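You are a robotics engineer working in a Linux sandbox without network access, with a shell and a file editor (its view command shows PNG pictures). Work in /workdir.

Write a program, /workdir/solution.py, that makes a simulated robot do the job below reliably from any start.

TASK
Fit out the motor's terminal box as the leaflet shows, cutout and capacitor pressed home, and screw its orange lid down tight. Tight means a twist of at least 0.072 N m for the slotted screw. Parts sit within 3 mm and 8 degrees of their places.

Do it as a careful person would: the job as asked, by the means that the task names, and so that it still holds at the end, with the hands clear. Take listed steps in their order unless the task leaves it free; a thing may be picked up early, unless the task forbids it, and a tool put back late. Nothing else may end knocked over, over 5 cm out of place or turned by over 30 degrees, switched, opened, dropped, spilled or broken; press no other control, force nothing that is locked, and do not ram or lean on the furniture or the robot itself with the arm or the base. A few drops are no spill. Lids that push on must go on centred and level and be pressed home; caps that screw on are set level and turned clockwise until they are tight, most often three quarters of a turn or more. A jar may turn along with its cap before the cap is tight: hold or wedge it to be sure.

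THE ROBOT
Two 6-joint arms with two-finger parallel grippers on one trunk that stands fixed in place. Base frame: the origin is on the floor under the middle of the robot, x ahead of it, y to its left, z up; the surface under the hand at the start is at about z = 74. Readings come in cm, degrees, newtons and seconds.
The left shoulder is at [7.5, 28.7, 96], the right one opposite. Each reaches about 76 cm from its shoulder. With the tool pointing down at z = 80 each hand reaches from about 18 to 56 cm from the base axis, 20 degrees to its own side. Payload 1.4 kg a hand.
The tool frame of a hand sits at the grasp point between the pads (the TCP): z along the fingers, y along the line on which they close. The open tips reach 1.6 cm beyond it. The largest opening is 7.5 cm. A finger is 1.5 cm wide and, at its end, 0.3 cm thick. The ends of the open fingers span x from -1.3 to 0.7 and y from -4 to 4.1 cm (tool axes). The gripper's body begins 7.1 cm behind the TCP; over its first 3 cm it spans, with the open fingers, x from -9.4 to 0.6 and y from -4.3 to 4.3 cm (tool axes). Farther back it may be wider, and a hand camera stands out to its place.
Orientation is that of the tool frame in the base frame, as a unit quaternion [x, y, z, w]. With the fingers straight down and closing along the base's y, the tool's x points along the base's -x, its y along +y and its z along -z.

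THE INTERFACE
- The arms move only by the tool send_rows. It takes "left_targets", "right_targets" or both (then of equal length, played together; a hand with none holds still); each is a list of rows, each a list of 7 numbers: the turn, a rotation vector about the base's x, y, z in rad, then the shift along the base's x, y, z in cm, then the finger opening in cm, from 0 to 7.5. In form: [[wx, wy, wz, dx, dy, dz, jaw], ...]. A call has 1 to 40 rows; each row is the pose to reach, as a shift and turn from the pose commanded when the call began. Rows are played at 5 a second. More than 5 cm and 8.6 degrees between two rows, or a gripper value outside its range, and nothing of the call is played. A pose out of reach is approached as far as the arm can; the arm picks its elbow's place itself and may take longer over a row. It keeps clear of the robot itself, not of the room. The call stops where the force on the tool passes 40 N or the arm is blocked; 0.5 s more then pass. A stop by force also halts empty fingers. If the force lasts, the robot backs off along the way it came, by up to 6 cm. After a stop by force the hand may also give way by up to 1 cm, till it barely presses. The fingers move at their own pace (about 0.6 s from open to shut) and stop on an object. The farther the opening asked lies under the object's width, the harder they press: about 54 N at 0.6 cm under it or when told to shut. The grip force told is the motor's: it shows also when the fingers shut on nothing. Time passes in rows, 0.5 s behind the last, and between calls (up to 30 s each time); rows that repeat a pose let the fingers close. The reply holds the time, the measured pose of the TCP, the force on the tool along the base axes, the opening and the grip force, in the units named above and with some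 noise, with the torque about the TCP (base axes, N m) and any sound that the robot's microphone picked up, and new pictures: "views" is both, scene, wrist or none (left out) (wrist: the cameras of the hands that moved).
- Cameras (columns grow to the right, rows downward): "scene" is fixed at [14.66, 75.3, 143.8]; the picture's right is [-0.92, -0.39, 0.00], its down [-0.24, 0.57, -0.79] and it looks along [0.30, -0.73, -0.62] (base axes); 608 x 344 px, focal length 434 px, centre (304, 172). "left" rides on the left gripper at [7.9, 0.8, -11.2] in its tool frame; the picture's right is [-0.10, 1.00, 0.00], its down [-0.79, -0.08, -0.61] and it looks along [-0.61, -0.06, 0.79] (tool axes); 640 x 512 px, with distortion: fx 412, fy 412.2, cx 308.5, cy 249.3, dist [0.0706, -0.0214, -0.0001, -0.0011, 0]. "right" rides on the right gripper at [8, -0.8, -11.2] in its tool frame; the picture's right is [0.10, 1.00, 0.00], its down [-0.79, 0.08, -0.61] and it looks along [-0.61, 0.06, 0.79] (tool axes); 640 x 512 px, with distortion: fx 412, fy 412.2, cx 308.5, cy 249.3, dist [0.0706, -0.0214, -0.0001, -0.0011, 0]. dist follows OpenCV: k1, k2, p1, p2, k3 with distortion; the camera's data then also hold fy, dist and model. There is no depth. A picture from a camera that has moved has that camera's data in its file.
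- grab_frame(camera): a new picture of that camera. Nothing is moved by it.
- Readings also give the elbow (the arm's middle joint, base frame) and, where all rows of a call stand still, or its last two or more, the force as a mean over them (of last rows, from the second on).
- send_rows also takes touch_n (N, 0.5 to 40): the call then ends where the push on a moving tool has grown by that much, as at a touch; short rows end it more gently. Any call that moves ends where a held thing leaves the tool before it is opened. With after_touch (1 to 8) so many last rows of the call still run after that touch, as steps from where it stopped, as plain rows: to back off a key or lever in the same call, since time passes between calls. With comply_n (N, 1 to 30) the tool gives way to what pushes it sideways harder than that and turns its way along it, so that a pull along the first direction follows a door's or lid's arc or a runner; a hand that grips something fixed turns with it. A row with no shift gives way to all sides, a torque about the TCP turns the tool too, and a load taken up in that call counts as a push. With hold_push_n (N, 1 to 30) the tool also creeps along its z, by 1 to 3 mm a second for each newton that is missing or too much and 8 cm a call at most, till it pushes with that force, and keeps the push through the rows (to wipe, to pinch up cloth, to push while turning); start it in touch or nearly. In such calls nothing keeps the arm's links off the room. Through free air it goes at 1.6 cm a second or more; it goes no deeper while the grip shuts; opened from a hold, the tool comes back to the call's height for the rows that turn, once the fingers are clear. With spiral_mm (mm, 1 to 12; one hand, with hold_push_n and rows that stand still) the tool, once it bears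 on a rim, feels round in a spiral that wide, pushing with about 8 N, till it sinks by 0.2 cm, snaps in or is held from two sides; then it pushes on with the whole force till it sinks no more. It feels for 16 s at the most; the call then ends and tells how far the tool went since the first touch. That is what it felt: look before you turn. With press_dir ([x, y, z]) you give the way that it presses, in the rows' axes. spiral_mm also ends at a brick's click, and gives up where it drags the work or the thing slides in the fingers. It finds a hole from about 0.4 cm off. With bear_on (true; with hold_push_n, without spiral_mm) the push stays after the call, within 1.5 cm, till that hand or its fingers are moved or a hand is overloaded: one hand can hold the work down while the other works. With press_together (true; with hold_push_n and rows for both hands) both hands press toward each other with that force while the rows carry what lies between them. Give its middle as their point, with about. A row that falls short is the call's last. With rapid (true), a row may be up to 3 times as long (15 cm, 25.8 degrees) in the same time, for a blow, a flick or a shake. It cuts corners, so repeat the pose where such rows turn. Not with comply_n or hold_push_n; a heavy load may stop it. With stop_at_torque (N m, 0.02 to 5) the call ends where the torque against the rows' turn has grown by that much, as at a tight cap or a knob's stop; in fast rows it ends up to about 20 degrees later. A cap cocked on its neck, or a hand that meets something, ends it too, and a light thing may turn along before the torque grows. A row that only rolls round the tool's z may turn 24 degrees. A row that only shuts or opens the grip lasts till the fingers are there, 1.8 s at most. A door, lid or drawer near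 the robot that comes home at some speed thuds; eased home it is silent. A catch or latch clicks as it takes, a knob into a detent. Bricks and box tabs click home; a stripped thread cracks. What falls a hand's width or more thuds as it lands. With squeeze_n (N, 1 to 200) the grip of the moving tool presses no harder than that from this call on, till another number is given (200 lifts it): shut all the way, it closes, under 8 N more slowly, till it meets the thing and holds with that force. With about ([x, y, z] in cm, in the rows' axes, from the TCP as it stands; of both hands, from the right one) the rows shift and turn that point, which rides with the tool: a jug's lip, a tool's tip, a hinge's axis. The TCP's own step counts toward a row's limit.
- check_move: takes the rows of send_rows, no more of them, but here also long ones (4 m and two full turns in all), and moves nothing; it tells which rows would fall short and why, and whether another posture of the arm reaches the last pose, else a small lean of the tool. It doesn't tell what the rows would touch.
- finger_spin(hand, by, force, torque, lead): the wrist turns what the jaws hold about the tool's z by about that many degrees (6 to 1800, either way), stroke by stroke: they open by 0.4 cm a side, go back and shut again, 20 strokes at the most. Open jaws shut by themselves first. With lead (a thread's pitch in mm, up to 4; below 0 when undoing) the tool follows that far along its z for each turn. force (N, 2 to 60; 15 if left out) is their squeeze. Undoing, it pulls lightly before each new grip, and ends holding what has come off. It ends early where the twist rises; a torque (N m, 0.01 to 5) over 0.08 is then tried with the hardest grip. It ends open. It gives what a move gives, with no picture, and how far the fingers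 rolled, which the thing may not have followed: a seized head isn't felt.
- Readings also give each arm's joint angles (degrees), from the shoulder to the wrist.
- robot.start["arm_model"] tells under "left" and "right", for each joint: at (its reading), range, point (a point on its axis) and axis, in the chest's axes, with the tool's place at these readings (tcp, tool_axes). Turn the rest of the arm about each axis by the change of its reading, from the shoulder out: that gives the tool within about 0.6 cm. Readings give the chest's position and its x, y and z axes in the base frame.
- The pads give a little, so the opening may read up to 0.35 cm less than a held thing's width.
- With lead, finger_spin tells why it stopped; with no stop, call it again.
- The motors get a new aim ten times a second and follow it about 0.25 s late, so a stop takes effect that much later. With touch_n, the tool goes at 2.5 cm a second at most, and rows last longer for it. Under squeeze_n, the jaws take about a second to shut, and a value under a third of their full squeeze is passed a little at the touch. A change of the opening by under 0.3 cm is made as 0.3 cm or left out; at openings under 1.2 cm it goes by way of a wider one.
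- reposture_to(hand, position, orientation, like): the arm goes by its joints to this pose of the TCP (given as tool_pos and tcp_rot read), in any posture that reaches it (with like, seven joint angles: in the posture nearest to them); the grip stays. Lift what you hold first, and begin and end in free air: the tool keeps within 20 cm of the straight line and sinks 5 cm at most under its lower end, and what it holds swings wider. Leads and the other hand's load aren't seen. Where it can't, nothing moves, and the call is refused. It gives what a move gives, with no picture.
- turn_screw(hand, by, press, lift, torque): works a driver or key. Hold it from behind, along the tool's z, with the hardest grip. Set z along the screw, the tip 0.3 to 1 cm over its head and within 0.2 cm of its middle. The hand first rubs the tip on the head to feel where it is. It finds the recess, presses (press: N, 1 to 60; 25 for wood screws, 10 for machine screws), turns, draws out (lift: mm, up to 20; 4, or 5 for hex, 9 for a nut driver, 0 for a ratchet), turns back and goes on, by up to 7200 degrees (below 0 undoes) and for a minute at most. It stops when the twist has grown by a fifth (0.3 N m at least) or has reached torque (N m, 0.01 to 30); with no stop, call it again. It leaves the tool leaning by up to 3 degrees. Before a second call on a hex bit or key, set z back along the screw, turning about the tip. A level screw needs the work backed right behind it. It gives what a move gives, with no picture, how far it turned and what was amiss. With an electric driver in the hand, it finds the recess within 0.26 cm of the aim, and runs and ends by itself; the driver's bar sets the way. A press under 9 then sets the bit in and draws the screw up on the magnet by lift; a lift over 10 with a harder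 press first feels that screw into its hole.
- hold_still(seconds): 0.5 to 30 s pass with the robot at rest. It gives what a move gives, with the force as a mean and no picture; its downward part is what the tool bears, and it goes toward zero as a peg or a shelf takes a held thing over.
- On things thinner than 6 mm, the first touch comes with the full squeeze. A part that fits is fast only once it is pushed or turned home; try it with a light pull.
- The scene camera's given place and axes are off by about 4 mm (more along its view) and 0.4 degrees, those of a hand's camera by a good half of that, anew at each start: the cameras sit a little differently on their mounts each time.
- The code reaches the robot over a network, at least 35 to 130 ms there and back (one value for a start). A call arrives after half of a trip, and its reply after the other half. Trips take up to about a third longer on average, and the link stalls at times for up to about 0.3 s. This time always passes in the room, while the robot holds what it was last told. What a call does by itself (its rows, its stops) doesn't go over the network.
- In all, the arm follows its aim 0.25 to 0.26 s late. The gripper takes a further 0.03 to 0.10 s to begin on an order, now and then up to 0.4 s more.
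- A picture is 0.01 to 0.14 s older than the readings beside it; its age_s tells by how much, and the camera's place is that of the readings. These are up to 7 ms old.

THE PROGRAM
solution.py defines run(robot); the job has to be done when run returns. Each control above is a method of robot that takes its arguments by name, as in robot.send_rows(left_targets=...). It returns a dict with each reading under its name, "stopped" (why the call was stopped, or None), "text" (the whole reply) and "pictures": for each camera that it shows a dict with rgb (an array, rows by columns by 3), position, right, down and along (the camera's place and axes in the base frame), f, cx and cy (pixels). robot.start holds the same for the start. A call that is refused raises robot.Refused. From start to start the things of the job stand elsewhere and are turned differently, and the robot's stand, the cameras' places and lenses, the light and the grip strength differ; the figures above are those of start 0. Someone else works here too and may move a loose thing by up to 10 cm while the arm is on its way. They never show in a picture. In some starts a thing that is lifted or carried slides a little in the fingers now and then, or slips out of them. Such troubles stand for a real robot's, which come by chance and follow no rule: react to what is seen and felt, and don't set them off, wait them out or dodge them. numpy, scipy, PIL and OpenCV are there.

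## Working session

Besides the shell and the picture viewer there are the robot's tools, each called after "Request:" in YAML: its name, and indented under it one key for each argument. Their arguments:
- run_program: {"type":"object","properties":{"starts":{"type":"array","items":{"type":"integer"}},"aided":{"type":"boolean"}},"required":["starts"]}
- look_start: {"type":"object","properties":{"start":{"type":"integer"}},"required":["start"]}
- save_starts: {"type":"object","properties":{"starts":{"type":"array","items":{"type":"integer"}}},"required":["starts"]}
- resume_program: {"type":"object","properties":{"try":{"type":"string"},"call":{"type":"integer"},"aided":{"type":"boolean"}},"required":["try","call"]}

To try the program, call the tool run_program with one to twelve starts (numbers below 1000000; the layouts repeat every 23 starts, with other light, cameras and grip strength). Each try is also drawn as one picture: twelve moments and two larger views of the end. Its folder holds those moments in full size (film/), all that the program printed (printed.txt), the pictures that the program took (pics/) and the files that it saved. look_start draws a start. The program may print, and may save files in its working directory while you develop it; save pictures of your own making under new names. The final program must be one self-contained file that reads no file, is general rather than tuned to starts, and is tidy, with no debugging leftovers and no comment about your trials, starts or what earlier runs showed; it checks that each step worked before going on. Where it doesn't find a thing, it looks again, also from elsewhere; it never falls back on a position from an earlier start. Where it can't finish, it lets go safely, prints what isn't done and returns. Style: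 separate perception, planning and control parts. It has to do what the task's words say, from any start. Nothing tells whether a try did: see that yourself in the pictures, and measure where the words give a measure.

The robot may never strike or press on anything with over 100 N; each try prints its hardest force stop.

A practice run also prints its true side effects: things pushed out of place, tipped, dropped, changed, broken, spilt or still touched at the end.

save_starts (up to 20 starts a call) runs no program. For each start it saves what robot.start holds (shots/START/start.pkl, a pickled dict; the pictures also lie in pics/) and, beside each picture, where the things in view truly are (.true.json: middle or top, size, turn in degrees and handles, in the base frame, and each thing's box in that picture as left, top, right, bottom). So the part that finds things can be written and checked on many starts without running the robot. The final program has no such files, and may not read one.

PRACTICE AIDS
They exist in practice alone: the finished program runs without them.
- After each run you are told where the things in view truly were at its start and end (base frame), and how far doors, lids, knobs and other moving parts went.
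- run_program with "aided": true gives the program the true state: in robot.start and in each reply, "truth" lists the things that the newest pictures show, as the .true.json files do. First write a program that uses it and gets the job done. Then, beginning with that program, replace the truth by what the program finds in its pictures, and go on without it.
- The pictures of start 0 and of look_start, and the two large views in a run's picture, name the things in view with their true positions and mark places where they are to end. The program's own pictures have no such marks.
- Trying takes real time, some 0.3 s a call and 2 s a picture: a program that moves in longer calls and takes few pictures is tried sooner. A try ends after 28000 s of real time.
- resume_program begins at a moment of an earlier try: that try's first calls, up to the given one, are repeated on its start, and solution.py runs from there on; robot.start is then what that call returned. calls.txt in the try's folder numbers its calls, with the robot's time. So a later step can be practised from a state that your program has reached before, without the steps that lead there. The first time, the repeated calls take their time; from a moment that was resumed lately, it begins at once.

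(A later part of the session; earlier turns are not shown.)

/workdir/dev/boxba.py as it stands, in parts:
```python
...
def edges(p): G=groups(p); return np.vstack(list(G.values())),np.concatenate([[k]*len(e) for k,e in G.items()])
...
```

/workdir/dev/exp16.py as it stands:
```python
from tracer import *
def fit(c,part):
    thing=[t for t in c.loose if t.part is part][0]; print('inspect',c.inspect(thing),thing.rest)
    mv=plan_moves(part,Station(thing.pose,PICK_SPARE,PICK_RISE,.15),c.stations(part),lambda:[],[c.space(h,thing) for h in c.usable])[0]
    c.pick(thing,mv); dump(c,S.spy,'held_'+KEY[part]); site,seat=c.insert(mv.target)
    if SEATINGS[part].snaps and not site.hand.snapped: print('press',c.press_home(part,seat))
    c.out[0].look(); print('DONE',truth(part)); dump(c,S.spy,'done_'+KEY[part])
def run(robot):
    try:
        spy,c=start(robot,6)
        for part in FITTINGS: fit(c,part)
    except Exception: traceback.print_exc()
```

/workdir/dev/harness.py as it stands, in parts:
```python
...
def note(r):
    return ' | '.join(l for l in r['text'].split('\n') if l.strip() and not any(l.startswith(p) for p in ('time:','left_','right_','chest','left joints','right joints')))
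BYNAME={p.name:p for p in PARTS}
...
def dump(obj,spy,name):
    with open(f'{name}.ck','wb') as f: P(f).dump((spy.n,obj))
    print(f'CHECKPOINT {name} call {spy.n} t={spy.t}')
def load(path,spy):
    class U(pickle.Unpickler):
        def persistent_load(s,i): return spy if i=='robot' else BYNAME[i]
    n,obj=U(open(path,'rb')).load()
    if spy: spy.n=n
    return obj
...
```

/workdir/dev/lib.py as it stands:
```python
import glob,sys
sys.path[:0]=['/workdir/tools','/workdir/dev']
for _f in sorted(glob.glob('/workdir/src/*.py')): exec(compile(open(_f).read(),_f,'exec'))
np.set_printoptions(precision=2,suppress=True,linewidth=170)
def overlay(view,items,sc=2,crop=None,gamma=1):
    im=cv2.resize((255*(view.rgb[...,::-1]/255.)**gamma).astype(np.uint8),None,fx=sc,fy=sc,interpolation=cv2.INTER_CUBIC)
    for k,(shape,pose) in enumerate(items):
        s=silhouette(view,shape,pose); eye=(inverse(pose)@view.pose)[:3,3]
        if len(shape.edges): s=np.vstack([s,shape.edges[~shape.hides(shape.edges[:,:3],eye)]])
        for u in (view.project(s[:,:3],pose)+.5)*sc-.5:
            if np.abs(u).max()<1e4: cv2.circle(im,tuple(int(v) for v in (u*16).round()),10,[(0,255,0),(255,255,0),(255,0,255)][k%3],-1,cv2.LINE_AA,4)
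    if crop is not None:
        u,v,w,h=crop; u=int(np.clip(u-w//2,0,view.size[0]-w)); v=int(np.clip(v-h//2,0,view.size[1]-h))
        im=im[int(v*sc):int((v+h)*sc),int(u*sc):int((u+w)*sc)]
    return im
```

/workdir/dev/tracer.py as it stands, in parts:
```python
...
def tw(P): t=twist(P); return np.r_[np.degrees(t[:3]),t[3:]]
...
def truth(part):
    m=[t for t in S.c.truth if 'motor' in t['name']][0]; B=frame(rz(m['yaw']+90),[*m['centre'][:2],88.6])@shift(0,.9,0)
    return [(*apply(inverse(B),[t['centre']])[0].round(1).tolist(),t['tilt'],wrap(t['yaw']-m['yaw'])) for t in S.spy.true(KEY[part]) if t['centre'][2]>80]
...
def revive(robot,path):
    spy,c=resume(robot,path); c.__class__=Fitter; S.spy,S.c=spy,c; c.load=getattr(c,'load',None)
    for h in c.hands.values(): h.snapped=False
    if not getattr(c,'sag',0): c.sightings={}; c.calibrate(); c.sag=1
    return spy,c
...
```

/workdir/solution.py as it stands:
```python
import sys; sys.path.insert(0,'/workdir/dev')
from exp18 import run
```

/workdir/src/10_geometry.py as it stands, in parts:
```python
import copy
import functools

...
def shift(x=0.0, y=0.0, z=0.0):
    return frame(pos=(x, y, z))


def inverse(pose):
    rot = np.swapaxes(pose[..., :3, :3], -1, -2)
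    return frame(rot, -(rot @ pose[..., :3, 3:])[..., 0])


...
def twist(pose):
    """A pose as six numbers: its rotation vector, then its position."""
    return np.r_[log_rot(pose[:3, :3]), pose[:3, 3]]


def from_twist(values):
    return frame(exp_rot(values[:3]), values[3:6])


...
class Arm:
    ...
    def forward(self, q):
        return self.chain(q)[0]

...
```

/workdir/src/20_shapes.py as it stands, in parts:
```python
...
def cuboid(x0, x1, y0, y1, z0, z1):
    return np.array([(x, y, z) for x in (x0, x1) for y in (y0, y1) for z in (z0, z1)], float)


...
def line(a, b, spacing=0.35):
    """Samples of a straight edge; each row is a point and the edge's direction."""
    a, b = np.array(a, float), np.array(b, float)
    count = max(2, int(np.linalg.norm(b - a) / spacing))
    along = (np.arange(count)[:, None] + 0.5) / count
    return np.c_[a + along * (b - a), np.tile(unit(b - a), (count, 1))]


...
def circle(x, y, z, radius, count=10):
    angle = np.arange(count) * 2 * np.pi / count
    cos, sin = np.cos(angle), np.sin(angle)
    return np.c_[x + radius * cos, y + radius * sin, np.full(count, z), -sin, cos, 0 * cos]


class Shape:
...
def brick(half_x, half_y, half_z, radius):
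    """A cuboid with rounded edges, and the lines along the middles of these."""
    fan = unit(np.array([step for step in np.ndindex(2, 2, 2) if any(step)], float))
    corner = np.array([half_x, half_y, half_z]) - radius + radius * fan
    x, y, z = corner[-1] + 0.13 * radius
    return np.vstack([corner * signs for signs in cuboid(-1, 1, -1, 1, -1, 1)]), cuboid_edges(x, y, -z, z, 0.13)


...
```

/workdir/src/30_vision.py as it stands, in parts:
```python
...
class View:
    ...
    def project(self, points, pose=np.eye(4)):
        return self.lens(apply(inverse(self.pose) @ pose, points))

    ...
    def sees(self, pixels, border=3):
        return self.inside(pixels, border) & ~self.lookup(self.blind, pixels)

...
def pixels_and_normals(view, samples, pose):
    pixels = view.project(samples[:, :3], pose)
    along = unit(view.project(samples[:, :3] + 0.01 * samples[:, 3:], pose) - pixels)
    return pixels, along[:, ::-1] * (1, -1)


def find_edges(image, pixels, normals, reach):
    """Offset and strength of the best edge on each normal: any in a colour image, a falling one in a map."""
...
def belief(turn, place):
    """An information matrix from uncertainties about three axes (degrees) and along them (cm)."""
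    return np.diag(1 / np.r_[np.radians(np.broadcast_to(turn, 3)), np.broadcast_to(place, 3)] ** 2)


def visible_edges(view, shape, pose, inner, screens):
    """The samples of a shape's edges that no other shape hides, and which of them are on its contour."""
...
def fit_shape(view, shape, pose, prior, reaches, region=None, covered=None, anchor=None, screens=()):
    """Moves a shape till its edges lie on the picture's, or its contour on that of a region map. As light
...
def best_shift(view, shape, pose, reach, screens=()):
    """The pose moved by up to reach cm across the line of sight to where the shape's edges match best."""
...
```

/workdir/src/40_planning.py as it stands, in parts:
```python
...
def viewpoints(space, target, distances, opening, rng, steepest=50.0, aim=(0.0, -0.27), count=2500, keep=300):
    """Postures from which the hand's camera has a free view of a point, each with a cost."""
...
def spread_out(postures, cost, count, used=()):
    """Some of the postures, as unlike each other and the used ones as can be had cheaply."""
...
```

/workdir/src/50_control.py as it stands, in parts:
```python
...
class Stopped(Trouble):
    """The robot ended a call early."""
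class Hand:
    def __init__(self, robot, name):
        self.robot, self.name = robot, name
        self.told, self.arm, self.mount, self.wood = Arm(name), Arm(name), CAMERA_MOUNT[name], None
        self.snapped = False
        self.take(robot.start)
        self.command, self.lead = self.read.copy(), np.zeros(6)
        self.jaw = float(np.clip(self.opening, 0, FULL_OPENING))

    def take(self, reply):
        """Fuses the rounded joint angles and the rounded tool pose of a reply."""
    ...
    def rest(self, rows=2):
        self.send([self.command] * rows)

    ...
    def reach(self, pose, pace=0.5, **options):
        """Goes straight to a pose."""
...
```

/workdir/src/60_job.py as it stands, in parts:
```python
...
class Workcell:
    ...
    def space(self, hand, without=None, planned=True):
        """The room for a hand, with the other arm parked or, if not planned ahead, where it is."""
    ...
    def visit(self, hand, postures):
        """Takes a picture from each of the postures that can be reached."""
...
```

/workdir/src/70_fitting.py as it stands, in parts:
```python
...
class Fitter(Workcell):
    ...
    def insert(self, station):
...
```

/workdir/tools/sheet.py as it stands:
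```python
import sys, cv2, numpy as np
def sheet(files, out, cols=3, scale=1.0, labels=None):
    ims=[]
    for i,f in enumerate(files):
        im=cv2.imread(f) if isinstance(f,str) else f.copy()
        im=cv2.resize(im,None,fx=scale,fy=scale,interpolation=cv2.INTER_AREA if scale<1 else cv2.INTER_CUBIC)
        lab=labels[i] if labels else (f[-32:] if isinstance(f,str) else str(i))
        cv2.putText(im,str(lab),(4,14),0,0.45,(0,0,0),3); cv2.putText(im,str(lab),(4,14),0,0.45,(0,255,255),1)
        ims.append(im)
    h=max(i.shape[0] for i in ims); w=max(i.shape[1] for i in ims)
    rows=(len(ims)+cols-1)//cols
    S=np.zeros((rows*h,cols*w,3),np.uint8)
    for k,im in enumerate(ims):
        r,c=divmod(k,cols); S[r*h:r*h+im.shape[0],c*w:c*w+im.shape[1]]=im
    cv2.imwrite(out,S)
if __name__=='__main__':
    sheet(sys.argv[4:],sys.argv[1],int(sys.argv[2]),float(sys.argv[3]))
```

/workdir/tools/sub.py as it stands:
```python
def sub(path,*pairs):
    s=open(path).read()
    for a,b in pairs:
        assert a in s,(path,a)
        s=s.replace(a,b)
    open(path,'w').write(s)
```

Request:
resume_program:
  try: "038_start6"
  call: 386
  aided: true

```text
start 6: the program ran to its end; ended at 505 s after 48 calls; force stops 0; side effects: tb capacitor is still touched; picture: runs/041_start6/film.png
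truly, at the start (base frame, cm): terminal block middle [38.4, -10.6, 74.7], turned -107.0 degrees; cable grommet middle [33.3, 11.4, 74.9], turned -93.0 degrees; hooded box lid middle [54.1, -24.9, 75.7], turned -178.0 degrees; thermal cutout middle [55.4, 27.9, 74.9], turned -138.0 degrees; run capacitor middle [44.4, 15.1, 75.5], turned -148.0 degrees; slotted screw middle [36.4, -24.4, 74.4], turned -72.0 degrees; slotted screw middle [39.7, 1.9, 74.3], turned 167.0 degrees; slotted screw middle [49.9, -37.8, 74.4], turned 154.0 degrees; open pump motor middle [50.5, -5.9, 81.3], turned -90.0 degrees; flat screwdriver middle [60.0, 18.2, 85.3], turned -86.0 degrees; blue wound pole middle [40.1, -50.0, 76.8], turned 0.0 degrees; blue wound pole middle [47.1, -50.0, 76.8], turned 0.0 degrees; cross screwdriver middle [57.7, -50.5, 84.8], turned -107.0 degrees; yellow wound pole middle [40.1, -57.0, 76.8], turned 0.0 degrees
truly, at the end (base frame, cm): terminal block middle [47.5, -2.8, 87.1], turned -90.0 degrees; cable grommet middle [33.3, 11.4, 74.9], turned -93.0 degrees; hooded box lid middle [54.1, -24.9, 75.7], turned -178.0 degrees; thermal cutout middle [47.5, -7.8, 87.6], turned -89.0 degrees; run capacitor middle [51.3, -4.5, 88.2], turned -90.0 degrees; open pump motor middle [50.5, -5.9, 81.3], turned -90.0 degrees; flat screwdriver middle [60.0, 18.2, 85.3], turned -86.0 degrees; leaflet middle [82.0, 5.5, 87.3], turned -102.0 degrees
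7 [0.74 1.45] (0.9, 0.2, 0.8, 1, -1.0)
  412 aim [-0.   -0.01  0.  ] off [ 0.05 -0.01  0.78] site 0.90 part 0.77 [0.74 1.45] (0.9, 0.5, 0.0, 1, -1.0)
  bear 4 [-0.04  0.1   0.29] [-4.5 -2.9  1.3]
  bear 7 [-0.05  0.04  0.28] [3.4 1.1 8.5]
  bear 10 [-0.06  0.07  0.2 ] [ 0.6  0.4 10.6]
  bear 13 [-0.07  0.    0.12] [ 0.8  0.7 13. ]
  bear 16 [-0.16  0.    0.04] [ 0.5  0.4 15.8]
  bear 19 [-0.23 -0.08 -0.03] [ 0.  -0.4 19.1]
  bear 22 [-0.35 -0.09 -0.19] [-0.9 -0.6 20.6]
  bear 25 [-0.44 -0.16 -0.32] [-0.7  0.6 24.7]
  bear 28 [-0.53 -0.14 -0.84] [ 1.  -0.2 25.2]
  bear 31 [-0.53 -0.22 -0.94] [-2.  -0.4 27.1]
  [434 t=505.2] stops so far: 1 | stopped in row 1 (right hand): the arm was blocked (hand on something outside); the commanded pose is now the measured one
Traceback (most recent call last):
  File "/workdir/dev/exp18.py", line 5, in run
    for part in FITTINGS[2:]: fit(c,part)
                              ~~~^^^^^^^^
  File "/workdir/dev/exp16.py", line 6, in fit
    if SEATINGS[part].snaps and not site.hand.snapped: print('press',c.press_home(part,seat))
                                                                     ~~~~~~~~~~~~^^^^^^^^^^^
  File "/workdir/src/70_fitting.py", line 166, in press_home
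    hand.bear(shift(z=-0.25) @ site.pose @ tool, apply(site.pose, [top])[0], newtons)
    ~~~~~~~~~^^^^^^^^^^^^^^^^^^^^^^^^^^^^^^^^^^^^^^^^^^^^^^^^^^^^^^^^^^^^^^^^^^^^^^^^
  File "/workdir/dev/tracer.py", line 13, in g
    r=f(*a,**k); fn(r,*a,**k); return r
  File "/workdir/src/50_control.py", line 111, in bear
    self.follow([posture + self.arm.give(posture, point, newtons)] * rows, 0.5)
    ~~~~~~~~~~~^^^^^^^^^^^^^^^^^^^^^^^^^^^^^^^^^^^^^^^^^^^^^^^^^^^^^^^^^^^^^^^^
  File "/workdir/src/50_control.py", line 77, in follow
    self.send([q - self.arm.error(q - self.arm.offsets) + self.lead for q in postures], pace, **options)
    ~~~~~~~~~^^^^^^^^^^^^^^^^^^^^^^^^^^^^^^^^^^^^^^^^^^^^^^^^^^^^^^^^^^^^^^^^^^^^^^^^^^^^^^^^^^^^^^^^^^^
  File "/workdir/src/50_control.py", line 71, in send
    self.play(rows[first : first + 20], [self.jaw] * len(rows[first : first + 20]), **options)
    ~~~~~~~~~^^^^^^^^^^^^^^^^^^^^^^^^^^^^^^^^^^^^^^^^^^^^^^^^^^^^^^^^^^^^^^^^^^^^^^^^^^^^^^^^^
  File "/workdir/src/50_control.py", line 58, in play
    raise Stopped(self.reply["stopped"] or f"a pose was out of the {self.name} arm's reach")
lib.Stopped: stopped in row 1 (right hand): the arm was blocked (hand on something outside); the commanded pose is now the measured one
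```

```bash
cd /workdir; head -20 runs/041_start6/printed.txt | cut -c1-200; ls runs/041_start6; python tools/sheet.py tmp/a.jpg 4 0.7 runs/041_start6/*.jpg; ls runs/041_start6/film
```

```text
inspect True 0
 again [ 0.36  0.29 -0.31  0.6 ]
picked capacitor right w2.9 lean -30/-30 cost 10.7 [-0.2  -0.    1.05] [ 0.55 -0.02  1.56] 2.78
CHECKPOINT held_capac call 403 t=464.6
  406 aim 0 off [-0.03 -0.53  2.79] site 0.91 part 0.78 [0.74 1.45] (0.9, 0.1, 2.0, 6, -1.0)
  408 aim 0 off [-0.24  0.21  1.9 ] site 0.88 part 0.77 [0.74 1.45] (0.6, 0.7, 1.1, 1, 0.0)
  410 aim 0 off [-0.01 -0.37  1.5 ] site 0.93 part 0.77 [0.74 1.45] (0.9, 0.2, 0.8, 1, -1.0)
  412 aim [-0.   -0.01  0.  ] off [ 0.05 -0.01  0.78] site 0.90 part 0.77 [0.74 1.45] (0.9, 0.5, 0.0, 1, -1.0)
  bear 4 [-0.04  0.1   0.29] [-4.5 -2.9  1.3]
  bear 7 [-0.05  0.04  0.28] [3.4 1.1 8.5]
  bear 10 [-0.06  0.07  0.2 ] [ 0.6  0.4 10.6]
  bear 13 [-0.07  0.    0.12] [ 0.8  0.7 13. ]
  bear 16 [-0.16  0.    0.04] [ 0.5  0.4 15.8]
  bear 19 [-0.23 -0.08 -0.03] [ 0.  -0.4 19.1]
  bear 22 [-0.35 -0.09 -0.19] [-0.9 -0.6 20.6]
  bear 25 [-0.44 -0.16 -0.32] [-0.7  0.6 24.7]
  bear 28 [-0.53 -0.14 -0.84] [ 1.  -0.2 25.2]
  bear 31 [-0.53 -0.22 -0.94] [-2.  -0.4 27.1]
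  [434 t=505.2] stops so far: 1 | stopped in row 1 (right hand): the arm was blocked (hand on something outside); the commanded pose is now the measured one
Traceback (most recent call last):
395_pre.jpg
403_held.jpg
406_capac.jpg
408_capac.jpg
410_capac.jpg
412_capac.jpg
calls.txt
film
film.png
held_capac.ck
pics
printed.txt
solution.py
00_422s.png
01_422s.png
02_448s.png
03_448s.png
04_448s.png
05_471s.png
06_471s.png
07_497s.png
08_497s.png
09_497s.png
10_505s.png
11_505s.png
```

View /workdir/tmp/a.jpg

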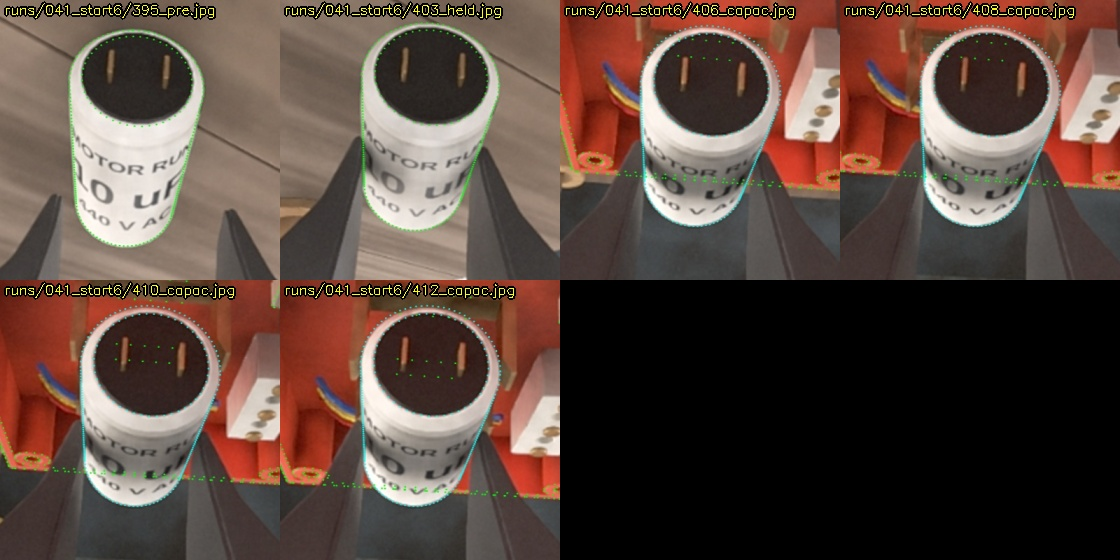

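```bash
cd /workdir; cat > dev/exp18.py <<'E'
from exp16 import *
def run(robot):
    try:
        spy,c=revive(robot,'/workdir/runs/041_start6/held_capac.ck'); h=c.load.hand; c.load=None; c.placed.append((CAPACITOR,CAPACITOR.seats[0])); h.command=h.read.copy(); h.jaw=0; spy.n=434
        h.reach(shift(z=4)@h.pose); h.rest(); dump(c,spy,'done_capac')
        try: fit(c,GROMMET)
        except Trouble: traceback.print_exc(); return
        V=[]
        for h in c.usable:
            P,cost=viewpoints(c.space(h),c.box[:3,3]-Z,(16,21),7.5,c.rng,62,count=9000,keep=3000); V+=c.visit(h,spread_out(P,cost*.3,9))
        pickle.dump((c.box,V),open('views.pkl','wb')); print(len(V),[truth(p) for p in FITTINGS]); dump(c,spy,'done_all')
    except Exception: traceback.print_exc()
E
```

```text
(no output)
```

Request:
resume_program:
  try: "041_start6"
  call: 48
  aided: true

```text
start 6: the program ran to its end; ended at 242 s after 77 calls; force stops 0; side effects: none; picture: runs/042_start6/film.png
truly, at the start (base frame, cm): terminal block middle [38.4, -10.6, 74.7], turned -107.0 degrees; cable grommet middle [33.3, 11.4, 74.9], turned -93.0 degrees; hooded box lid middle [54.1, -24.9, 75.7], turned -178.0 degrees; thermal cutout middle [55.4, 27.9, 74.9], turned -138.0 degrees; run capacitor middle [44.4, 15.1, 75.5], turned -148.0 degrees; slotted screw middle [36.4, -24.4, 74.4], turned -72.0 degrees; slotted screw middle [39.7, 1.9, 74.3], turned 167.0 degrees; slotted screw middle [49.9, -37.8, 74.4], turned 154.0 degrees; open pump motor middle [50.5, -5.9, 81.3], turned -90.0 degrees; flat screwdriver middle [60.0, 18.2, 85.3], turned -86.0 degrees; blue wound pole middle [40.1, -50.0, 76.8], turned 0.0 degrees; blue wound pole middle [47.1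, -50.0, 76.8], turned 0.0 degrees; cross screwdriver middle [57.7, -50.5, 84.8], turned -107.0 degrees; yellow wound pole middle [40.1, -57.0, 76.8], turned 0.0 degrees
truly, at the end (base frame, cm): terminal block middle [38.4, -10.6, 74.7], turned -107.0 degrees; cable grommet middle [50.5, -11.3, 87.6], turned -90.0 degrees; hooded box lid middle [54.1, -24.9, 75.7], turned -178.0 degrees; thermal cutout middle [55.4, 27.9, 74.9], turned -138.0 degrees; run capacitor middle [44.4, 15.1, 75.5], turned -148.0 degrees; slotted screw middle [36.4, -24.4, 74.4], turned -72.0 degrees; slotted screw middle [39.7, 1.9, 74.3], turned 167.0 degrees; slotted screw middle [65.0, -5.3, 74.4], turned -126.0 degrees; slotted screw middle [49.9, -37.8, 74.4], turned 154.0 degrees; open pump motor middle [50.5, -5.9, 81.3], turned -90.0 degrees; flat screwdriver middle [60.0, 18.2, 85.3], turned -86.0 degrees; leaflet middle [82.0, 5.5, 87.3], turned -102.0 degrees; cross screwdriver middle [57.7, -50.5, 84.8], turned -107.0 degrees
CHECKPOINT done_capac call 436 t=99.0
inspect True 0
 again [-0.37  0.39 -0.19  0.26]
picked grommet right w1.4 lean -15/-15 cost 5.5 [ 0.03 -0.    1.15] [0.15 0.01 1.23] 1.3
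CHECKPOINT held_grommet call 449 t=121.5
  452 aim 0 off [-0.27  0.17  2.81] site 0.90 part 0.85 [0.15 1.24] (-0.2, -6.0, 1.9, 1, -1.0)
  454 aim 0 off [-0.42  0.11  2.59] site 0.91 part 0.75 [0.15 1.22] (-0.3, -6.1, 1.8, 1, 0.0)
  456 aim 0 off [-0.35 -0.05  2.21] site 0.93 part 0.86 [0.16 1.22] (-0.3, -6.2, 1.3, 1, -1.0)
  458 aim [ 0. -0. -0.] off [-0.07 -0.08  0.97] site 0.91 part 0.95 [0.14 1.25] (0.0, -6.3, 0.0, 1, -1.0)
  bear 3 [-0.15 -0.05 -0.03] [-4.5 -2.5  2.3]
  bear 6 [-0.14 -0.07 -0.01] [4.4 1.5 6.5]
  bear 9 [-0.17 -0.07 -0.08] [-0.2  0.   8.5]
DONE [(0.0, -6.3, -1.0, 0, 0.0)]
CHECKPOINT done_grommet call 467 t=144.5
  [479 t=171.8] left hand out of reach, approached as far as the arm can: row 10 (row 10: the arm can't take that pose from this posture; short by 0.3 cm and 4.0 degrees)
17 [[], [], [], [(0.0, -6.3, -1.0, 0, 0.0)]]
CHECKPOINT done_all call 511 t=241.6
```

Request:
resume_program:
  try: "041_start6"
  call: 434
  aided: true

```text
start 6: the program ran to its end; ended at 514 s after 5 calls; force stops 1, the hardest at 40 N; side effects: none; picture: runs/043_start6/film.png
truly, at the start (base frame, cm): terminal block middle [38.4, -10.6, 74.7], turned -107.0 degrees; cable grommet middle [33.3, 11.4, 74.9], turned -93.0 degrees; hooded box lid middle [54.1, -24.9, 75.7], turned -178.0 degrees; thermal cutout middle [55.4, 27.9, 74.9], turned -138.0 degrees; run capacitor middle [44.4, 15.1, 75.5], turned -148.0 degrees; slotted screw middle [36.4, -24.4, 74.4], turned -72.0 degrees; slotted screw middle [39.7, 1.9, 74.3], turned 167.0 degrees; slotted screw middle [49.9, -37.8, 74.4], turned 154.0 degrees; open pump motor middle [50.5, -5.9, 81.3], turned -90.0 degrees; flat screwdriver middle [60.0, 18.2, 85.3], turned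 -86.0 degrees; blue wound pole middle [40.1, -50.0, 76.8], turned 0.0 degrees; blue wound pole middle [47.1, -50.0, 76.8], turned 0.0 degrees; cross screwdriver middle [57.7, -50.5, 84.8], turned -107.0 degrees; yellow wound pole middle [40.1, -57.0, 76.8], turned 0.0 degrees
truly, at the end (base frame, cm): terminal block middle [46.9, -3.0, 87.1], turned -93.0 degrees; cable grommet middle [31.2, 11.4, 75.0], turned -86.0 degrees; thermal cutout middle [46.7, -7.9, 87.6], turned -92.0 degrees; run capacitor middle [50.7, -4.5, 88.2], turned -94.0 degrees; open pump motor middle [49.8, -6.2, 81.3], turned -93.0 degrees; flat screwdriver middle [60.0, 18.2, 85.3], turned -86.0 degrees
  [435 t=506.4] stops so far: 1
  [436 t=507.4] stops so far: 1
CHECKPOINT done_capac call 436 t=507.4
  [437 t=512.3] stops so far: 1
inspect True 0
  [439 t=514.3] stops so far: 2, the hardest at 40 N | stopped in row 3 (right hand): the force on the tool passed its limit at 40 N (the readings are from after the stop); the commanded pose is now the measured one
Traceback (most recent call last):
  File "/workdir/dev/exp18.py", line 6, in run
    try: fit(c,GROMMET)
         ~~~^^^^^^^^^^^
  File "/workdir/dev/exp16.py", line 5, in fit
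    c.pick(thing,mv); dump(c,S.spy,'held_'+KEY[part]); site,seat=c.insert(mv.target)
    ~~~~~~^^^^^^^^^^
  File "/workdir/dev/tracer.py", line 13, in g
    r=f(*a,**k); fn(r,*a,**k); return r
  File "/workdir/src/70_fitting.py", line 112, in pick
    self.travel(hand, hand.arm.solve(shift(z=PICK_RISE) @ thing.pose @ move.tool))
    ~~~~~~~~~~~^^^^^^^^^^^^^^^^^^^^^^^^^^^^^^^^^^^^^^^^^^^^^^^^^^^^^^^^^^^^^^^^^^^
  File "/workdir/src/60_job.py", line 53, in travel
    self.drive(hand, posture, without, load)
    ~~~~~~~~~~^^^^^^^^^^^^^^^^^^^^^^^^^^^^^^
  File "/workdir/src/60_job.py", line 41, in drive
    hand.follow(path[1:] + [posture] * 3)
    ~~~~~~~~~~~^^^^^^^^^^^^^^^^^^^^^^^^^^
  File "/workdir/src/50_control.py", line 77, in follow
    self.send([q - self.arm.error(q - self.arm.offsets) + self.lead for q in postures], pace, **options)
    ~~~~~~~~~^^^^^^^^^^^^^^^^^^^^^^^^^^^^^^^^^^^^^^^^^^^^^^^^^^^^^^^^^^^^^^^^^^^^^^^^^^^^^^^^^^^^^^^^^^^
  File "/workdir/src/50_control.py", line 71, in send
    self.play(rows[first : first + 20], [self.jaw] * len(rows[first : first + 20]), **options)
    ~~~~~~~~~^^^^^^^^^^^^^^^^^^^^^^^^^^^^^^^^^^^^^^^^^^^^^^^^^^^^^^^^^^^^^^^^^^^^^^^^^^^^^^^^^
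  File "/workdir/src/50_control.py", line 58, in play
    raise Stopped(self.reply["stopped"] or f"a pose was out of the {self.name} arm's reach")
lib.Stopped: stopped in row 3 (right hand): the force on the tool passed its limit at 40 N (the readings are from after the stop); the commanded pose is now the measured one
```

```bash
cd /workdir; tail -8 runs/043_start6/calls.txt | cut -c1-220; ls runs/043_start6/film runs/043_start6/pics; python tools/sheet.py tmp/a.jpg 2 0.8 runs/043_start6/film/0[29]*.png runs/043_start6/film/11*.png runs/043_start6/pics/*.png
```

```text
432 503.3 s send_rows
433 504.3 s send_rows
434 505.2 s send_rows
435 506.4 s send_rows
436 507.4 s send_rows
437 512.3 s send_rows
438 512.4 s grab_frame
439 514.3 s send_rows
runs/043_start6/film:
00_422s.png
01_422s.png
02_448s.png
03_448s.png
04_448s.png
05_471s.png
06_471s.png
07_497s.png
08_497s.png
09_497s.png
10_514s.png
11_514s.png

runs/043_start6/pics:
486_right.json
486_right.png
```

View /workdir/tmp/a.jpg

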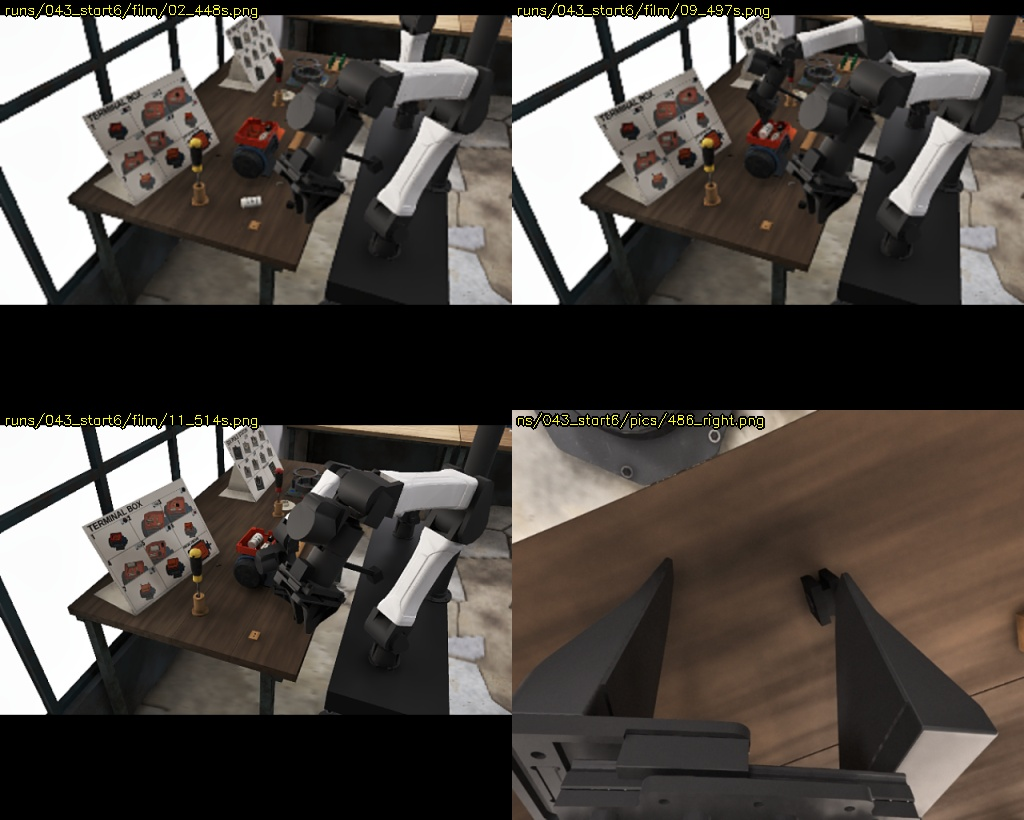

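```bash
cd /workdir; cat > dev/exp19.py <<'E'
from exp16 import *
def run(robot):
    spy,c=revive(robot,'/workdir/runs/041_start6/held_capac.ck'); h=c.load.hand; h.command=h.read.copy(); h.jaw=0; spy.n=434
    def rep(s): print(s,np.degrees(h.read-h.command),tw(h.told.forward(h.command)@inverse(h.told.forward(h.read)))[:3],(h.told.forward(h.read)-h.told.forward(h.command))[:3,3],h.force)
    print(np.degrees(h.read),h.force)
    h.rest(3); rep('rest')
    h.reach(shift(z=4)@h.pose); h.rest(); rep('up')
    T=h.told.forward(h.read); q=h.read.copy()
    r=spy.reposture_to(hand=h.name,position=T[:3,3].tolist(),orientation=Rotation.from_matrix(T[:3,:3]).as_quat().tolist()); h.take(r); h.command=q; rep('repost')
    h.rest(3); rep('rest')
    h.reach(shift(z=4)@h.pose); h.rest(); rep('up')
E
sed -i 's/exp18/exp19/' solution.py
```

```text
(no output)
```

Request:
resume_program:
  try: "041_start6"
  call: 434

```text
start 6: the program ran to its end; ended at 513 s after 7 calls; force stops 0; side effects: none; picture: runs/044_start6/film.png
truly, at the start (base frame, cm): terminal block middle [38.4, -10.6, 74.7], turned -107.0 degrees; cable grommet middle [33.3, 11.4, 74.9], turned -93.0 degrees; hooded box lid middle [54.1, -24.9, 75.7], turned -178.0 degrees; thermal cutout middle [55.4, 27.9, 74.9], turned -138.0 degrees; run capacitor middle [44.4, 15.1, 75.5], turned -148.0 degrees; slotted screw middle [36.4, -24.4, 74.4], turned -72.0 degrees; slotted screw middle [39.7, 1.9, 74.3], turned 167.0 degrees; slotted screw middle [49.9, -37.8, 74.4], turned 154.0 degrees; open pump motor middle [50.5, -5.9, 81.3], turned -90.0 degrees; flat screwdriver middle [60.0, 18.2, 85.3], turned -86.0 degrees; blue wound pole middle [40.1, -50.0, 76.8], turned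 0.0 degrees; blue wound pole middle [47.1, -50.0, 76.8], turned 0.0 degrees; cross screwdriver middle [57.7, -50.5, 84.8], turned -107.0 degrees; yellow wound pole middle [40.1, -57.0, 76.8], turned 0.0 degrees
truly, at the end (base frame, cm): terminal block middle [47.5, -2.8, 87.1], turned -90.0 degrees; cable grommet middle [33.3, 11.4, 74.9], turned -93.0 degrees; hooded box lid middle [54.1, -24.9, 75.7], turned -178.0 degrees; thermal cutout middle [47.5, -7.8, 87.6], turned -89.0 degrees; run capacitor middle [51.3, -5.3, 88.2], turned -91.0 degrees; open pump motor middle [50.5, -5.9, 81.3], turned -90.0 degrees; flat screwdriver middle [60.0, 18.2, 85.3], turned -86.0 degrees; leaflet middle [82.0, 5.5, 87.3], turned -102.0 degrees
[ 28.7   48.55  58.58  48.35  -9.71 -18.7 ] [4.  0.9 6.9]
  [435 t=506.4] stops so far: 1
rest [ 0.   -0.01 -0.    0.   -0.    0.  ] [-0.    0.01 -0.  ] [0.   0.   0.01] [3.1 1.5 6.8]
  [436 t=507.6] stops so far: 1
  [437 t=508.5] stops so far: 1
up [-0.09  0.17  4.22 -1.81  0.37  0.12] [ 0.98 -2.42 -0.18] [-0.78 -0.4  -2.26] [4.6 1.8 1.5]
  [438 t=509.3] stops so far: 1
repost [-0.01  0.14 -0.06 -0.39 -0.22  0.07] [0.06 0.36 0.03] [ 0.18  0.01 -0.06] [1.4 0.8 0.7]
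  [439 t=510.5] stops so far: 1
rest [ 0.    0.15 -0.14 -0.07 -0.19  0.06] [0.15 0.14 0.02] [ 0.09 -0.02 -0.05] [-1.  -0.7 -0.5]
  [440 t=511.7] stops so far: 1
  [441 t=512.6] stops so far: 1
up [-0.04 -0.73  0.95 -0.67  0.05 -0.17] [-0.32  0.36  0.17] [-0.   -0.01  0.2 ] [-1.3 -1.7 -0.1]
```

```bash
cd /workdir; python - <<'E'
import sys; sys.path.insert(0,'tools')
from sub import sub
sub('src/50_control.py',
('''            self.command, self.lead = self.read.copy(), np.zeros(6)
            raise Stopped(self.reply["stopped"] or f"a pose was out of the {self.name} arm's reach")
''','''            reason = self.reply["stopped"] or f"a pose was out of the {self.name} arm's reach"
            self.anchor()
            raise Stopped(reason)

    def anchor(self):
        """Commands the pose that is read. Rows count from the commanded pose, which a stop leaves unknown."""
        self.command, self.lead, self.anchored = self.read.copy(), np.zeros(6), False
        tool = self.told.forward(self.command)
        pose = {"position": tool[:3, 3].tolist(), "orientation": Rotation.from_matrix(tool[:3, :3]).as_quat().tolist()}
        with contextlib.suppress(self.robot.Refused):
            self.take(self.robot.reposture_to(hand=self.name, like=list(self.reply[self.name + "_joint angles"]), **pose))
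            self.anchored = not self.reply["stopped"]
'''),
('        self.snapped = False\n        self.take','        self.snapped, self.anchored = False, True\n        self.take'))
sub('src/10_geometry.py',('import copy\n','import contextlib\nimport copy\n'))
sub('dev/exp18.py',('h.command=h.read.copy(); h.jaw=0; spy.n=434','h.jaw=0; spy.n=434; h.anchor(); print(h.anchored,h.force)'),("h.rest(); dump","h.rest(); print(np.degrees(h.read-h.command)); dump"))
sub('dev/harness.py',("'chest','left joints'","'chest','stops so far','left joints'"))
E
sed -i 's/exp19/exp18/' solution.py
```

```text
(no output)
```

Request:
resume_program:
  try: "041_start6"
  call: 434
  aided: true

```text
start 6: the program ran to its end; ended at 636 s after 77 calls; force stops 0; side effects: none; picture: runs/045_start6/film.png
truly, at the start (base frame, cm): terminal block middle [38.4, -10.6, 74.7], turned -107.0 degrees; cable grommet middle [33.3, 11.4, 74.9], turned -93.0 degrees; hooded box lid middle [54.1, -24.9, 75.7], turned -178.0 degrees; thermal cutout middle [55.4, 27.9, 74.9], turned -138.0 degrees; run capacitor middle [44.4, 15.1, 75.5], turned -148.0 degrees; slotted screw middle [36.4, -24.4, 74.4], turned -72.0 degrees; slotted screw middle [39.7, 1.9, 74.3], turned 167.0 degrees; slotted screw middle [49.9, -37.8, 74.4], turned 154.0 degrees; open pump motor middle [50.5, -5.9, 81.3], turned -90.0 degrees; flat screwdriver middle [60.0, 18.2, 85.3], turned -86.0 degrees; blue wound pole middle [40.1, -50.0, 76.8], turned 0.0 degrees; blue wound pole middle [47.1, -50.0, 76.8], turned 0.0 degrees; cross screwdriver middle [57.7, -50.5, 84.8], turned -107.0 degrees; yellow wound pole middle [40.1, -57.0, 76.8], turned 0.0 degrees
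truly, at the end (base frame, cm): terminal block middle [47.5, -2.8, 87.1], turned -90.0 degrees; cable grommet middle [50.5, -11.2, 87.6], turned -90.0 degrees; hooded box lid middle [54.1, -24.9, 75.7], turned -178.0 degrees; thermal cutout middle [47.5, -7.8, 87.6], turned -89.0 degrees; run capacitor middle [51.2, -4.7, 88.2], turned -90.0 degrees; slotted screw middle [36.4, -24.4, 74.4], turned -72.0 degrees; slotted screw middle [39.7, 1.9, 74.3], turned 167.0 degrees; slotted screw middle [65.0, -5.3, 74.4], turned -126.0 degrees; slotted screw middle [49.9, -37.8, 74.4], turned 154.0 degrees; open pump motor middle [50.5, -5.9, 81.3], turned -90.0 degrees; flat screwdriver middle [60.0, 18.2, 85.3], turned -86.0 degrees; leaflet middle [82.0, 5.5, 87.3], turned -102.0 degrees; cross screwdriver middle [57.7, -50.5, 84.8], turned -107.0 degrees
True [-5.2 -3.3 -1.4]
[-0.08 -0.17  0.85 -0.71  0.03 -0.09]
CHECKPOINT done_capac call 437 t=508.2
inspect True 0
 again [-0.11  0.05  0.02  0.23]
picked grommet right w1.4 lean -15/-15 cost 5.5 [ 0.03 -0.    1.15] [0.07 0.01 0.95] 1.3
CHECKPOINT held_grommet call 449 t=523.2
  452 aim 0 off [-0.31  0.24  2.91] site 0.88 part 0.78 [0.08 0.95] (-0.3, -6.0, 2.0, 0, 0.0)
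  454 aim 0 off [-0.1   0.04  2.87] site 0.92 part 0.76 [0.1 0.9] (-0.1, -6.1, 2.0, 0, 0.0)
  456 aim 0 off [ 0.04 -0.29  2.2 ] site 0.90 part 0.79 [0.07 0.97] (0.1, -6.5, 1.3, 0, -1.0)
  458 aim [-0.  0. -0.] off [-0.09 -0.08  1.24] site 0.88 part 0.93 [0.08 0.94] (0.0, -6.2, 0.3, 1, 0.0)
  bear 3 [-0.04 -0.14 -0.  ] [-0.5  0.   2.5]
  bear 6 [-0.1  -0.08 -0.06] [-0.3  0.3  5.1]
  bear 9 [-0.14 -0.05 -0.1 ] [1.2 0.8 9.2]
DONE [(0.0, -6.2, -1.0, 0, 0.0)]
CHECKPOINT done_grommet call 467 t=549.4
18 [[(-3.0, 2.2, -1.5, 0, 0.0)], [(-3.0, -2.8, -1.0, 0, 1.0)], [(0.7, 0.3, -0.4, 45, 0.0)], [(0.0, -6.2, -1.0, 0, 0.0)]]
CHECKPOINT done_all call 511 t=636.1
```

```bash
cd /workdir; cat > tmp/t2.py <<'E'
import sys; sys.path.insert(0,'dev')
from harness import *
from sheet import sheet
box,V=pickle.load(open('runs/045_start6/views.pkl','rb')); ims=[]; out=[]
placed=[(p,p.seats[0]) for p in FITTINGS]; placed[2]=(CAPACITOR,CAPACITOR.seats[0]@shift(0,.7,0))
for v in V:
    scr=[(p.shape,box@s) for p,s in placed]; P=best_shift(v,BOX,box,1.2,scr); f=fit_shape(v,BOX,P,belief(1,.5),(7,5,3,2,2),screens=scr)
    print(v.hand[0],f'{f.share:.2f} {f.count}',twist(inverse(box)@f.pose)[3:],end='|'); out.append((v,f.pose))
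    ims.append(overlay(v,[],1.5,(*v.project(f.pose[None,:3,3])[0],330,300),.8))
pickle.dump(out,open('tmp/seated.pkl','wb'))
sheet([ims[k] for k in (0,2,4,10,12,14)],'tmp/a.jpg',3)
E
python tmp/t2.py
```

```text
l 0.92 415 [-0.01 -0.05 -0.14]|l 0.92 401 [ 0.13  0.16 -0.03]|l 0.96 407 [ 0.02  0.06 -0.17]|l 0.92 408 [-0.   -0.09 -0.08]|l 0.91 433 [-0.   -0.15 -0.03]|l 0.86 390 [-0.18 -0.14 -0.03]|l 0.91 363 [-0.25 -0.12  0.02]|l 0.91 403 [-0.14 -0.1  -0.07]|l 0.87 390 [-0.01  0.1  -0.16]|r 0.95 399 [0.05 0.06 0.03]|r 0.97 389 [ 0.07 -0.14  0.01]|r 0.94 392 [0.08 0.08 0.06]|r 0.98 435 [ 0.07 -0.09 -0.02]|r 0.94 393 [ 0.14 -0.07 -0.02]|r 0.99 358 [-0.05  0.14 -0.01]|r 0.98 423 [0.05 0.03 0.07]|r 0.92 373 [ 0.2  -0.21  0.05]|r 0.99 298 [ 0.11 -0.16 -0.  ]|
```

View /workdir/tmp/a.jpg

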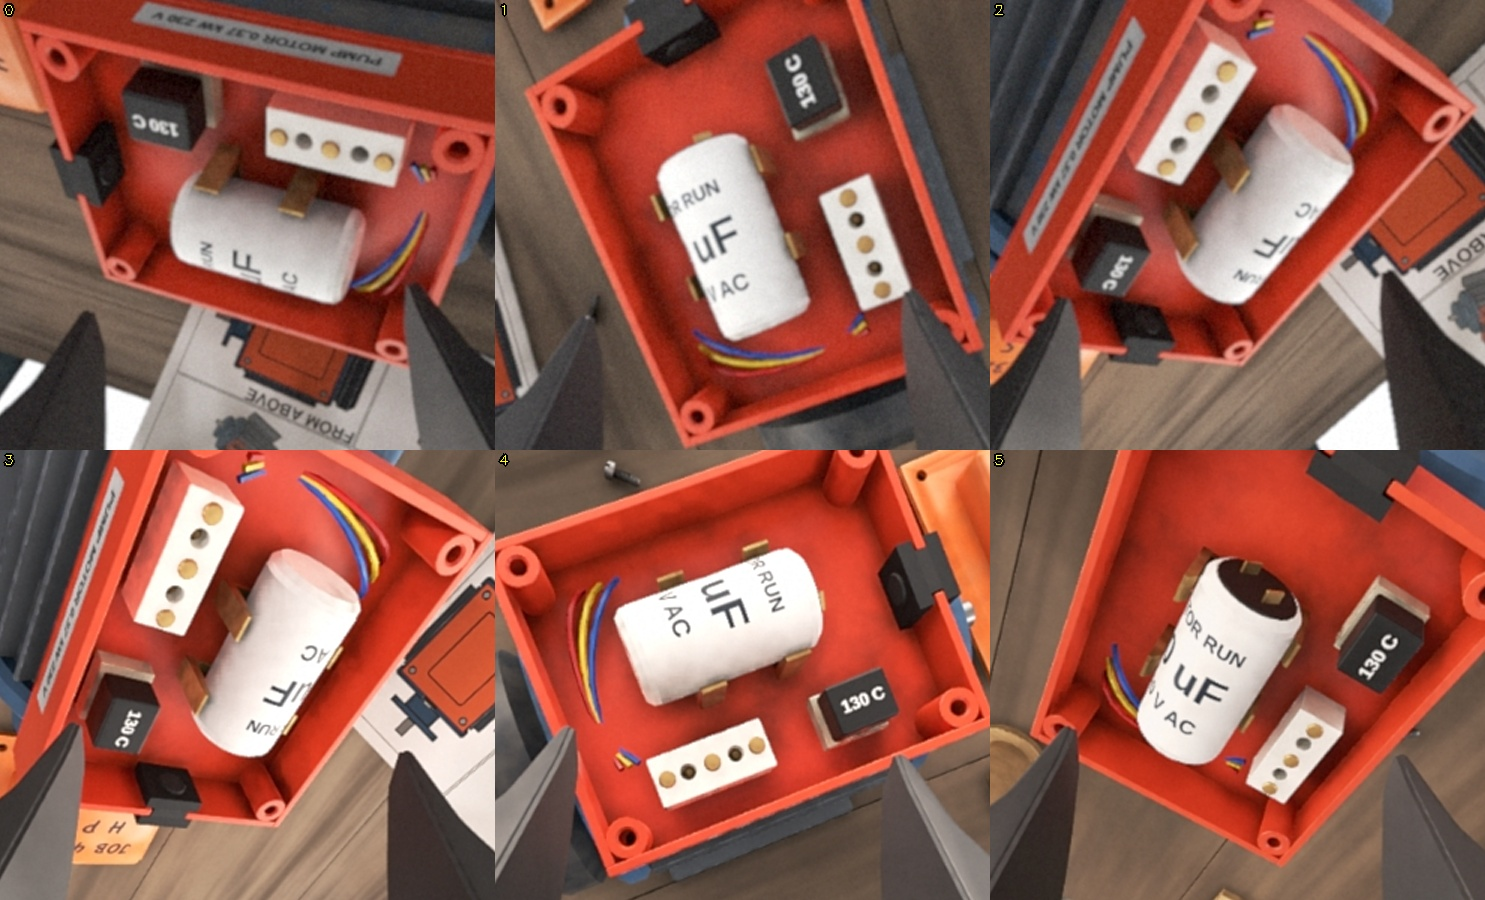

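```bash
cd /workdir; cat > dev/partba.py <<'E'
from harness import *
from sheet import sheet
V=pickle.load(open('tmp/seated.pkl','rb'))
def cap(r=1.45,h=2.7,c0=.1,d0=.1,c1=.15,d1=.15,rd=1.18,hd=0.):
    return Shape([rod(1,(0,0,0),(-h,r-d0),(-h+c0,r),(h-c1,r),(h,r-d1),sides=48)],[circle(0,0,-h-hd,rd,48)[:,[0,2,1,3,5,4]]],.12)
def blk(x=.8,y=1.9,z=.75,hr=.25,hy=.8,sy=1.4,sr=.25,sz=.0):
    b,e=brick(x,y,z,.03); return Shape([b],[e]+[circle(0,s*hy,z,hr,8) for s in(-1,1)]+[circle(0,s*sy,z+sz,sr,8) for s in(-1,0,1)],.12)
def cut(x=.8,y=1.,z=.65,r=.08):
    b,e=brick(x,y,z,r); return Shape([b],[e],.1)
def gro(x=1.05,y=.7,g=.2,z=.94,cx=.71):
    fl=[cuboid(-x,x,s*g,s*y,-z,z) for s in(-1,1)]; half=np.array([(x,-y),(x,-g),(cx,-g),(cx,g),(x,g),(x,y)]); H=np.c_[np.vstack([half,-half]),np.full(12,z)]
    return Shape(fl+[cuboid(-cx,cx,-g,g,-.64,z)],[np.vstack([line(a,b,np.linalg.norm(b-a)/n*.99) for a,b,n in zip(H,np.roll(H,-1,0),[4,3,3,3,4,18]*2)])],.1)
M={'cap':(cap,CAPACITOR.seats[0]@shift(0,.7,0)),'blk':(blk,BLOCK.seats[0]),'cut':(cut,CUTOUT.seats[0]),'gro':(gro,GROMMET.seats[0])}
clips=Shape([cuboid(.8+s*1.3,.8+s*1.9,t*.95,t*1.85,-2,.25) for s in(-1,1) for t in(-1,1)])
def adjust(key,fixed=()):
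    fn,P=M[key]; names=fn.__code__.co_varnames[:fn.__code__.co_argcount]; p0=np.array(fn.__defaults__); p=p0.copy(); spill=0
    for reach in (4,3,2,2,1.5,1.5):
        sh=fn(*p); obs=[]
        for v,B in V:
            scr=[(BOX,B)]+[(clips,B)]+[(M[k][0](),B@M[k][1]) for k in M if k!=key]
            s,con=visible_edges(v,sh,B@P,True,scr); px,n=pixels_and_normals(v,s,B@P); ok=v.sees(px)
            if ok.sum()<10: continue
            s,con,px,n=s[ok],con[ok],px[ok],n[ok]; off,st=find_edges(v.image,px,n,reach); ok=st>6; found=px+off[:,None]*n
            idx=np.array([np.argmin(np.linalg.norm(sh.edges[:,:3]-q[:3],axis=1)) for q in s])
            sol=np.argmin([np.abs((n@v.project(so,B@P).T).max(1)-(px*n).sum(1))+9*((s[:,:3]@f[:,:3].T+f[:,3]).max(1)>.01) for so,f in zip(sh.solids,sh.faces)],0)
            obs.append((v,B,found[ok],n[ok],con[ok],idx[ok],sol[ok],len(sh.edges)))
        def res(x):
            sh=fn(*x[7:]); Q=P@from_twist(x[:6]); R=[]
            for v,B,f,n,con,idx,sol,ne in obs:
                sup=np.array([(n@v.project(so,B@Q).T).max(1) for so in sh.solids])[sol,np.arange(len(sol))]+x[6]
                R.append((f*n).sum(1)-np.where(con,sup,(v.project(sh.edges[np.minimum(idx,len(sh.edges)-1),:3],B@Q)*n).sum(1)))
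            return np.r_[np.concatenate(R),(x[7:]-p0)/np.array([1e-4 if k in fixed else .3 for k in names]),x[:3]/.05,x[6]/.05]
        r=least_squares(res,np.r_[np.zeros(6),spill,p],loss='cauchy',f_scale=.5,x_scale=.01,max_nfev=8); P=P@from_twist(r.x[:6]); p=r.x[7:]; spill=r.x[6]
    np.set_printoptions(precision=3); print(key,dict(zip(names,p.round(3).tolist())),'pose',np.degrees(twist(P)[:3]),P[:3,3],'spill %.2f med %.2f n %d'%(spill,np.median(np.abs(r.fun)),len(r.fun)))
    return [overlay(v,[(fn(*p),B@P)],3,(*v.project((B@P)[None,:3,3])[0],*[160 if key=='cap' else 110]*2),.8) for v,B in (V[k] for k in (4,12,14))]
if __name__=='__main__':
    ims=adjust('cap')+adjust('blk')+adjust('cut',('r',))+adjust('gro'); sheet(ims,'tmp/a.jpg',6,.65)
E
time python dev/partba.py
```

```text
cap {'r': 1.514, 'h': 2.808, 'c0': 0.03, 'd0': 0.42, 'c1': 0.231, 'd1': 0.211, 'rd': 1.209, 'hd': -0.015} pose [ 0.024 -2.096 -0.167] [ 0.723  0.62  -0.423] spill 0.38 med 0.21 n 2349
blk {'x': 0.813, 'y': 1.909, 'z': 0.751, 'hr': 0.24, 'hy': 0.797, 'sy': 1.498, 'sr': 0.274, 'sz': 0.065} pose [-0.069  0.298 -0.26 ] [-3.043  2.255 -1.445] spill -0.03 med 0.19 n 3829
cut {'x': 0.772, 'y': 0.995, 'z': 0.652, 'r': 0.08} pose [-0.085 -1.779  0.642] [-3.032 -2.741 -0.678] spill -0.23 med 0.27 n 3308
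gro {'x': 1.051, 'y': 0.702, 'g': 0.198, 'z': 0.934, 'cx': 0.71} pose [-0.07  -0.307 -0.054] [ 0.024 -6.212 -0.943] spill -0.12 med 0.17 n 1987
real	0m15.087s
user	0m23.475s
sys	0m0.216s
```

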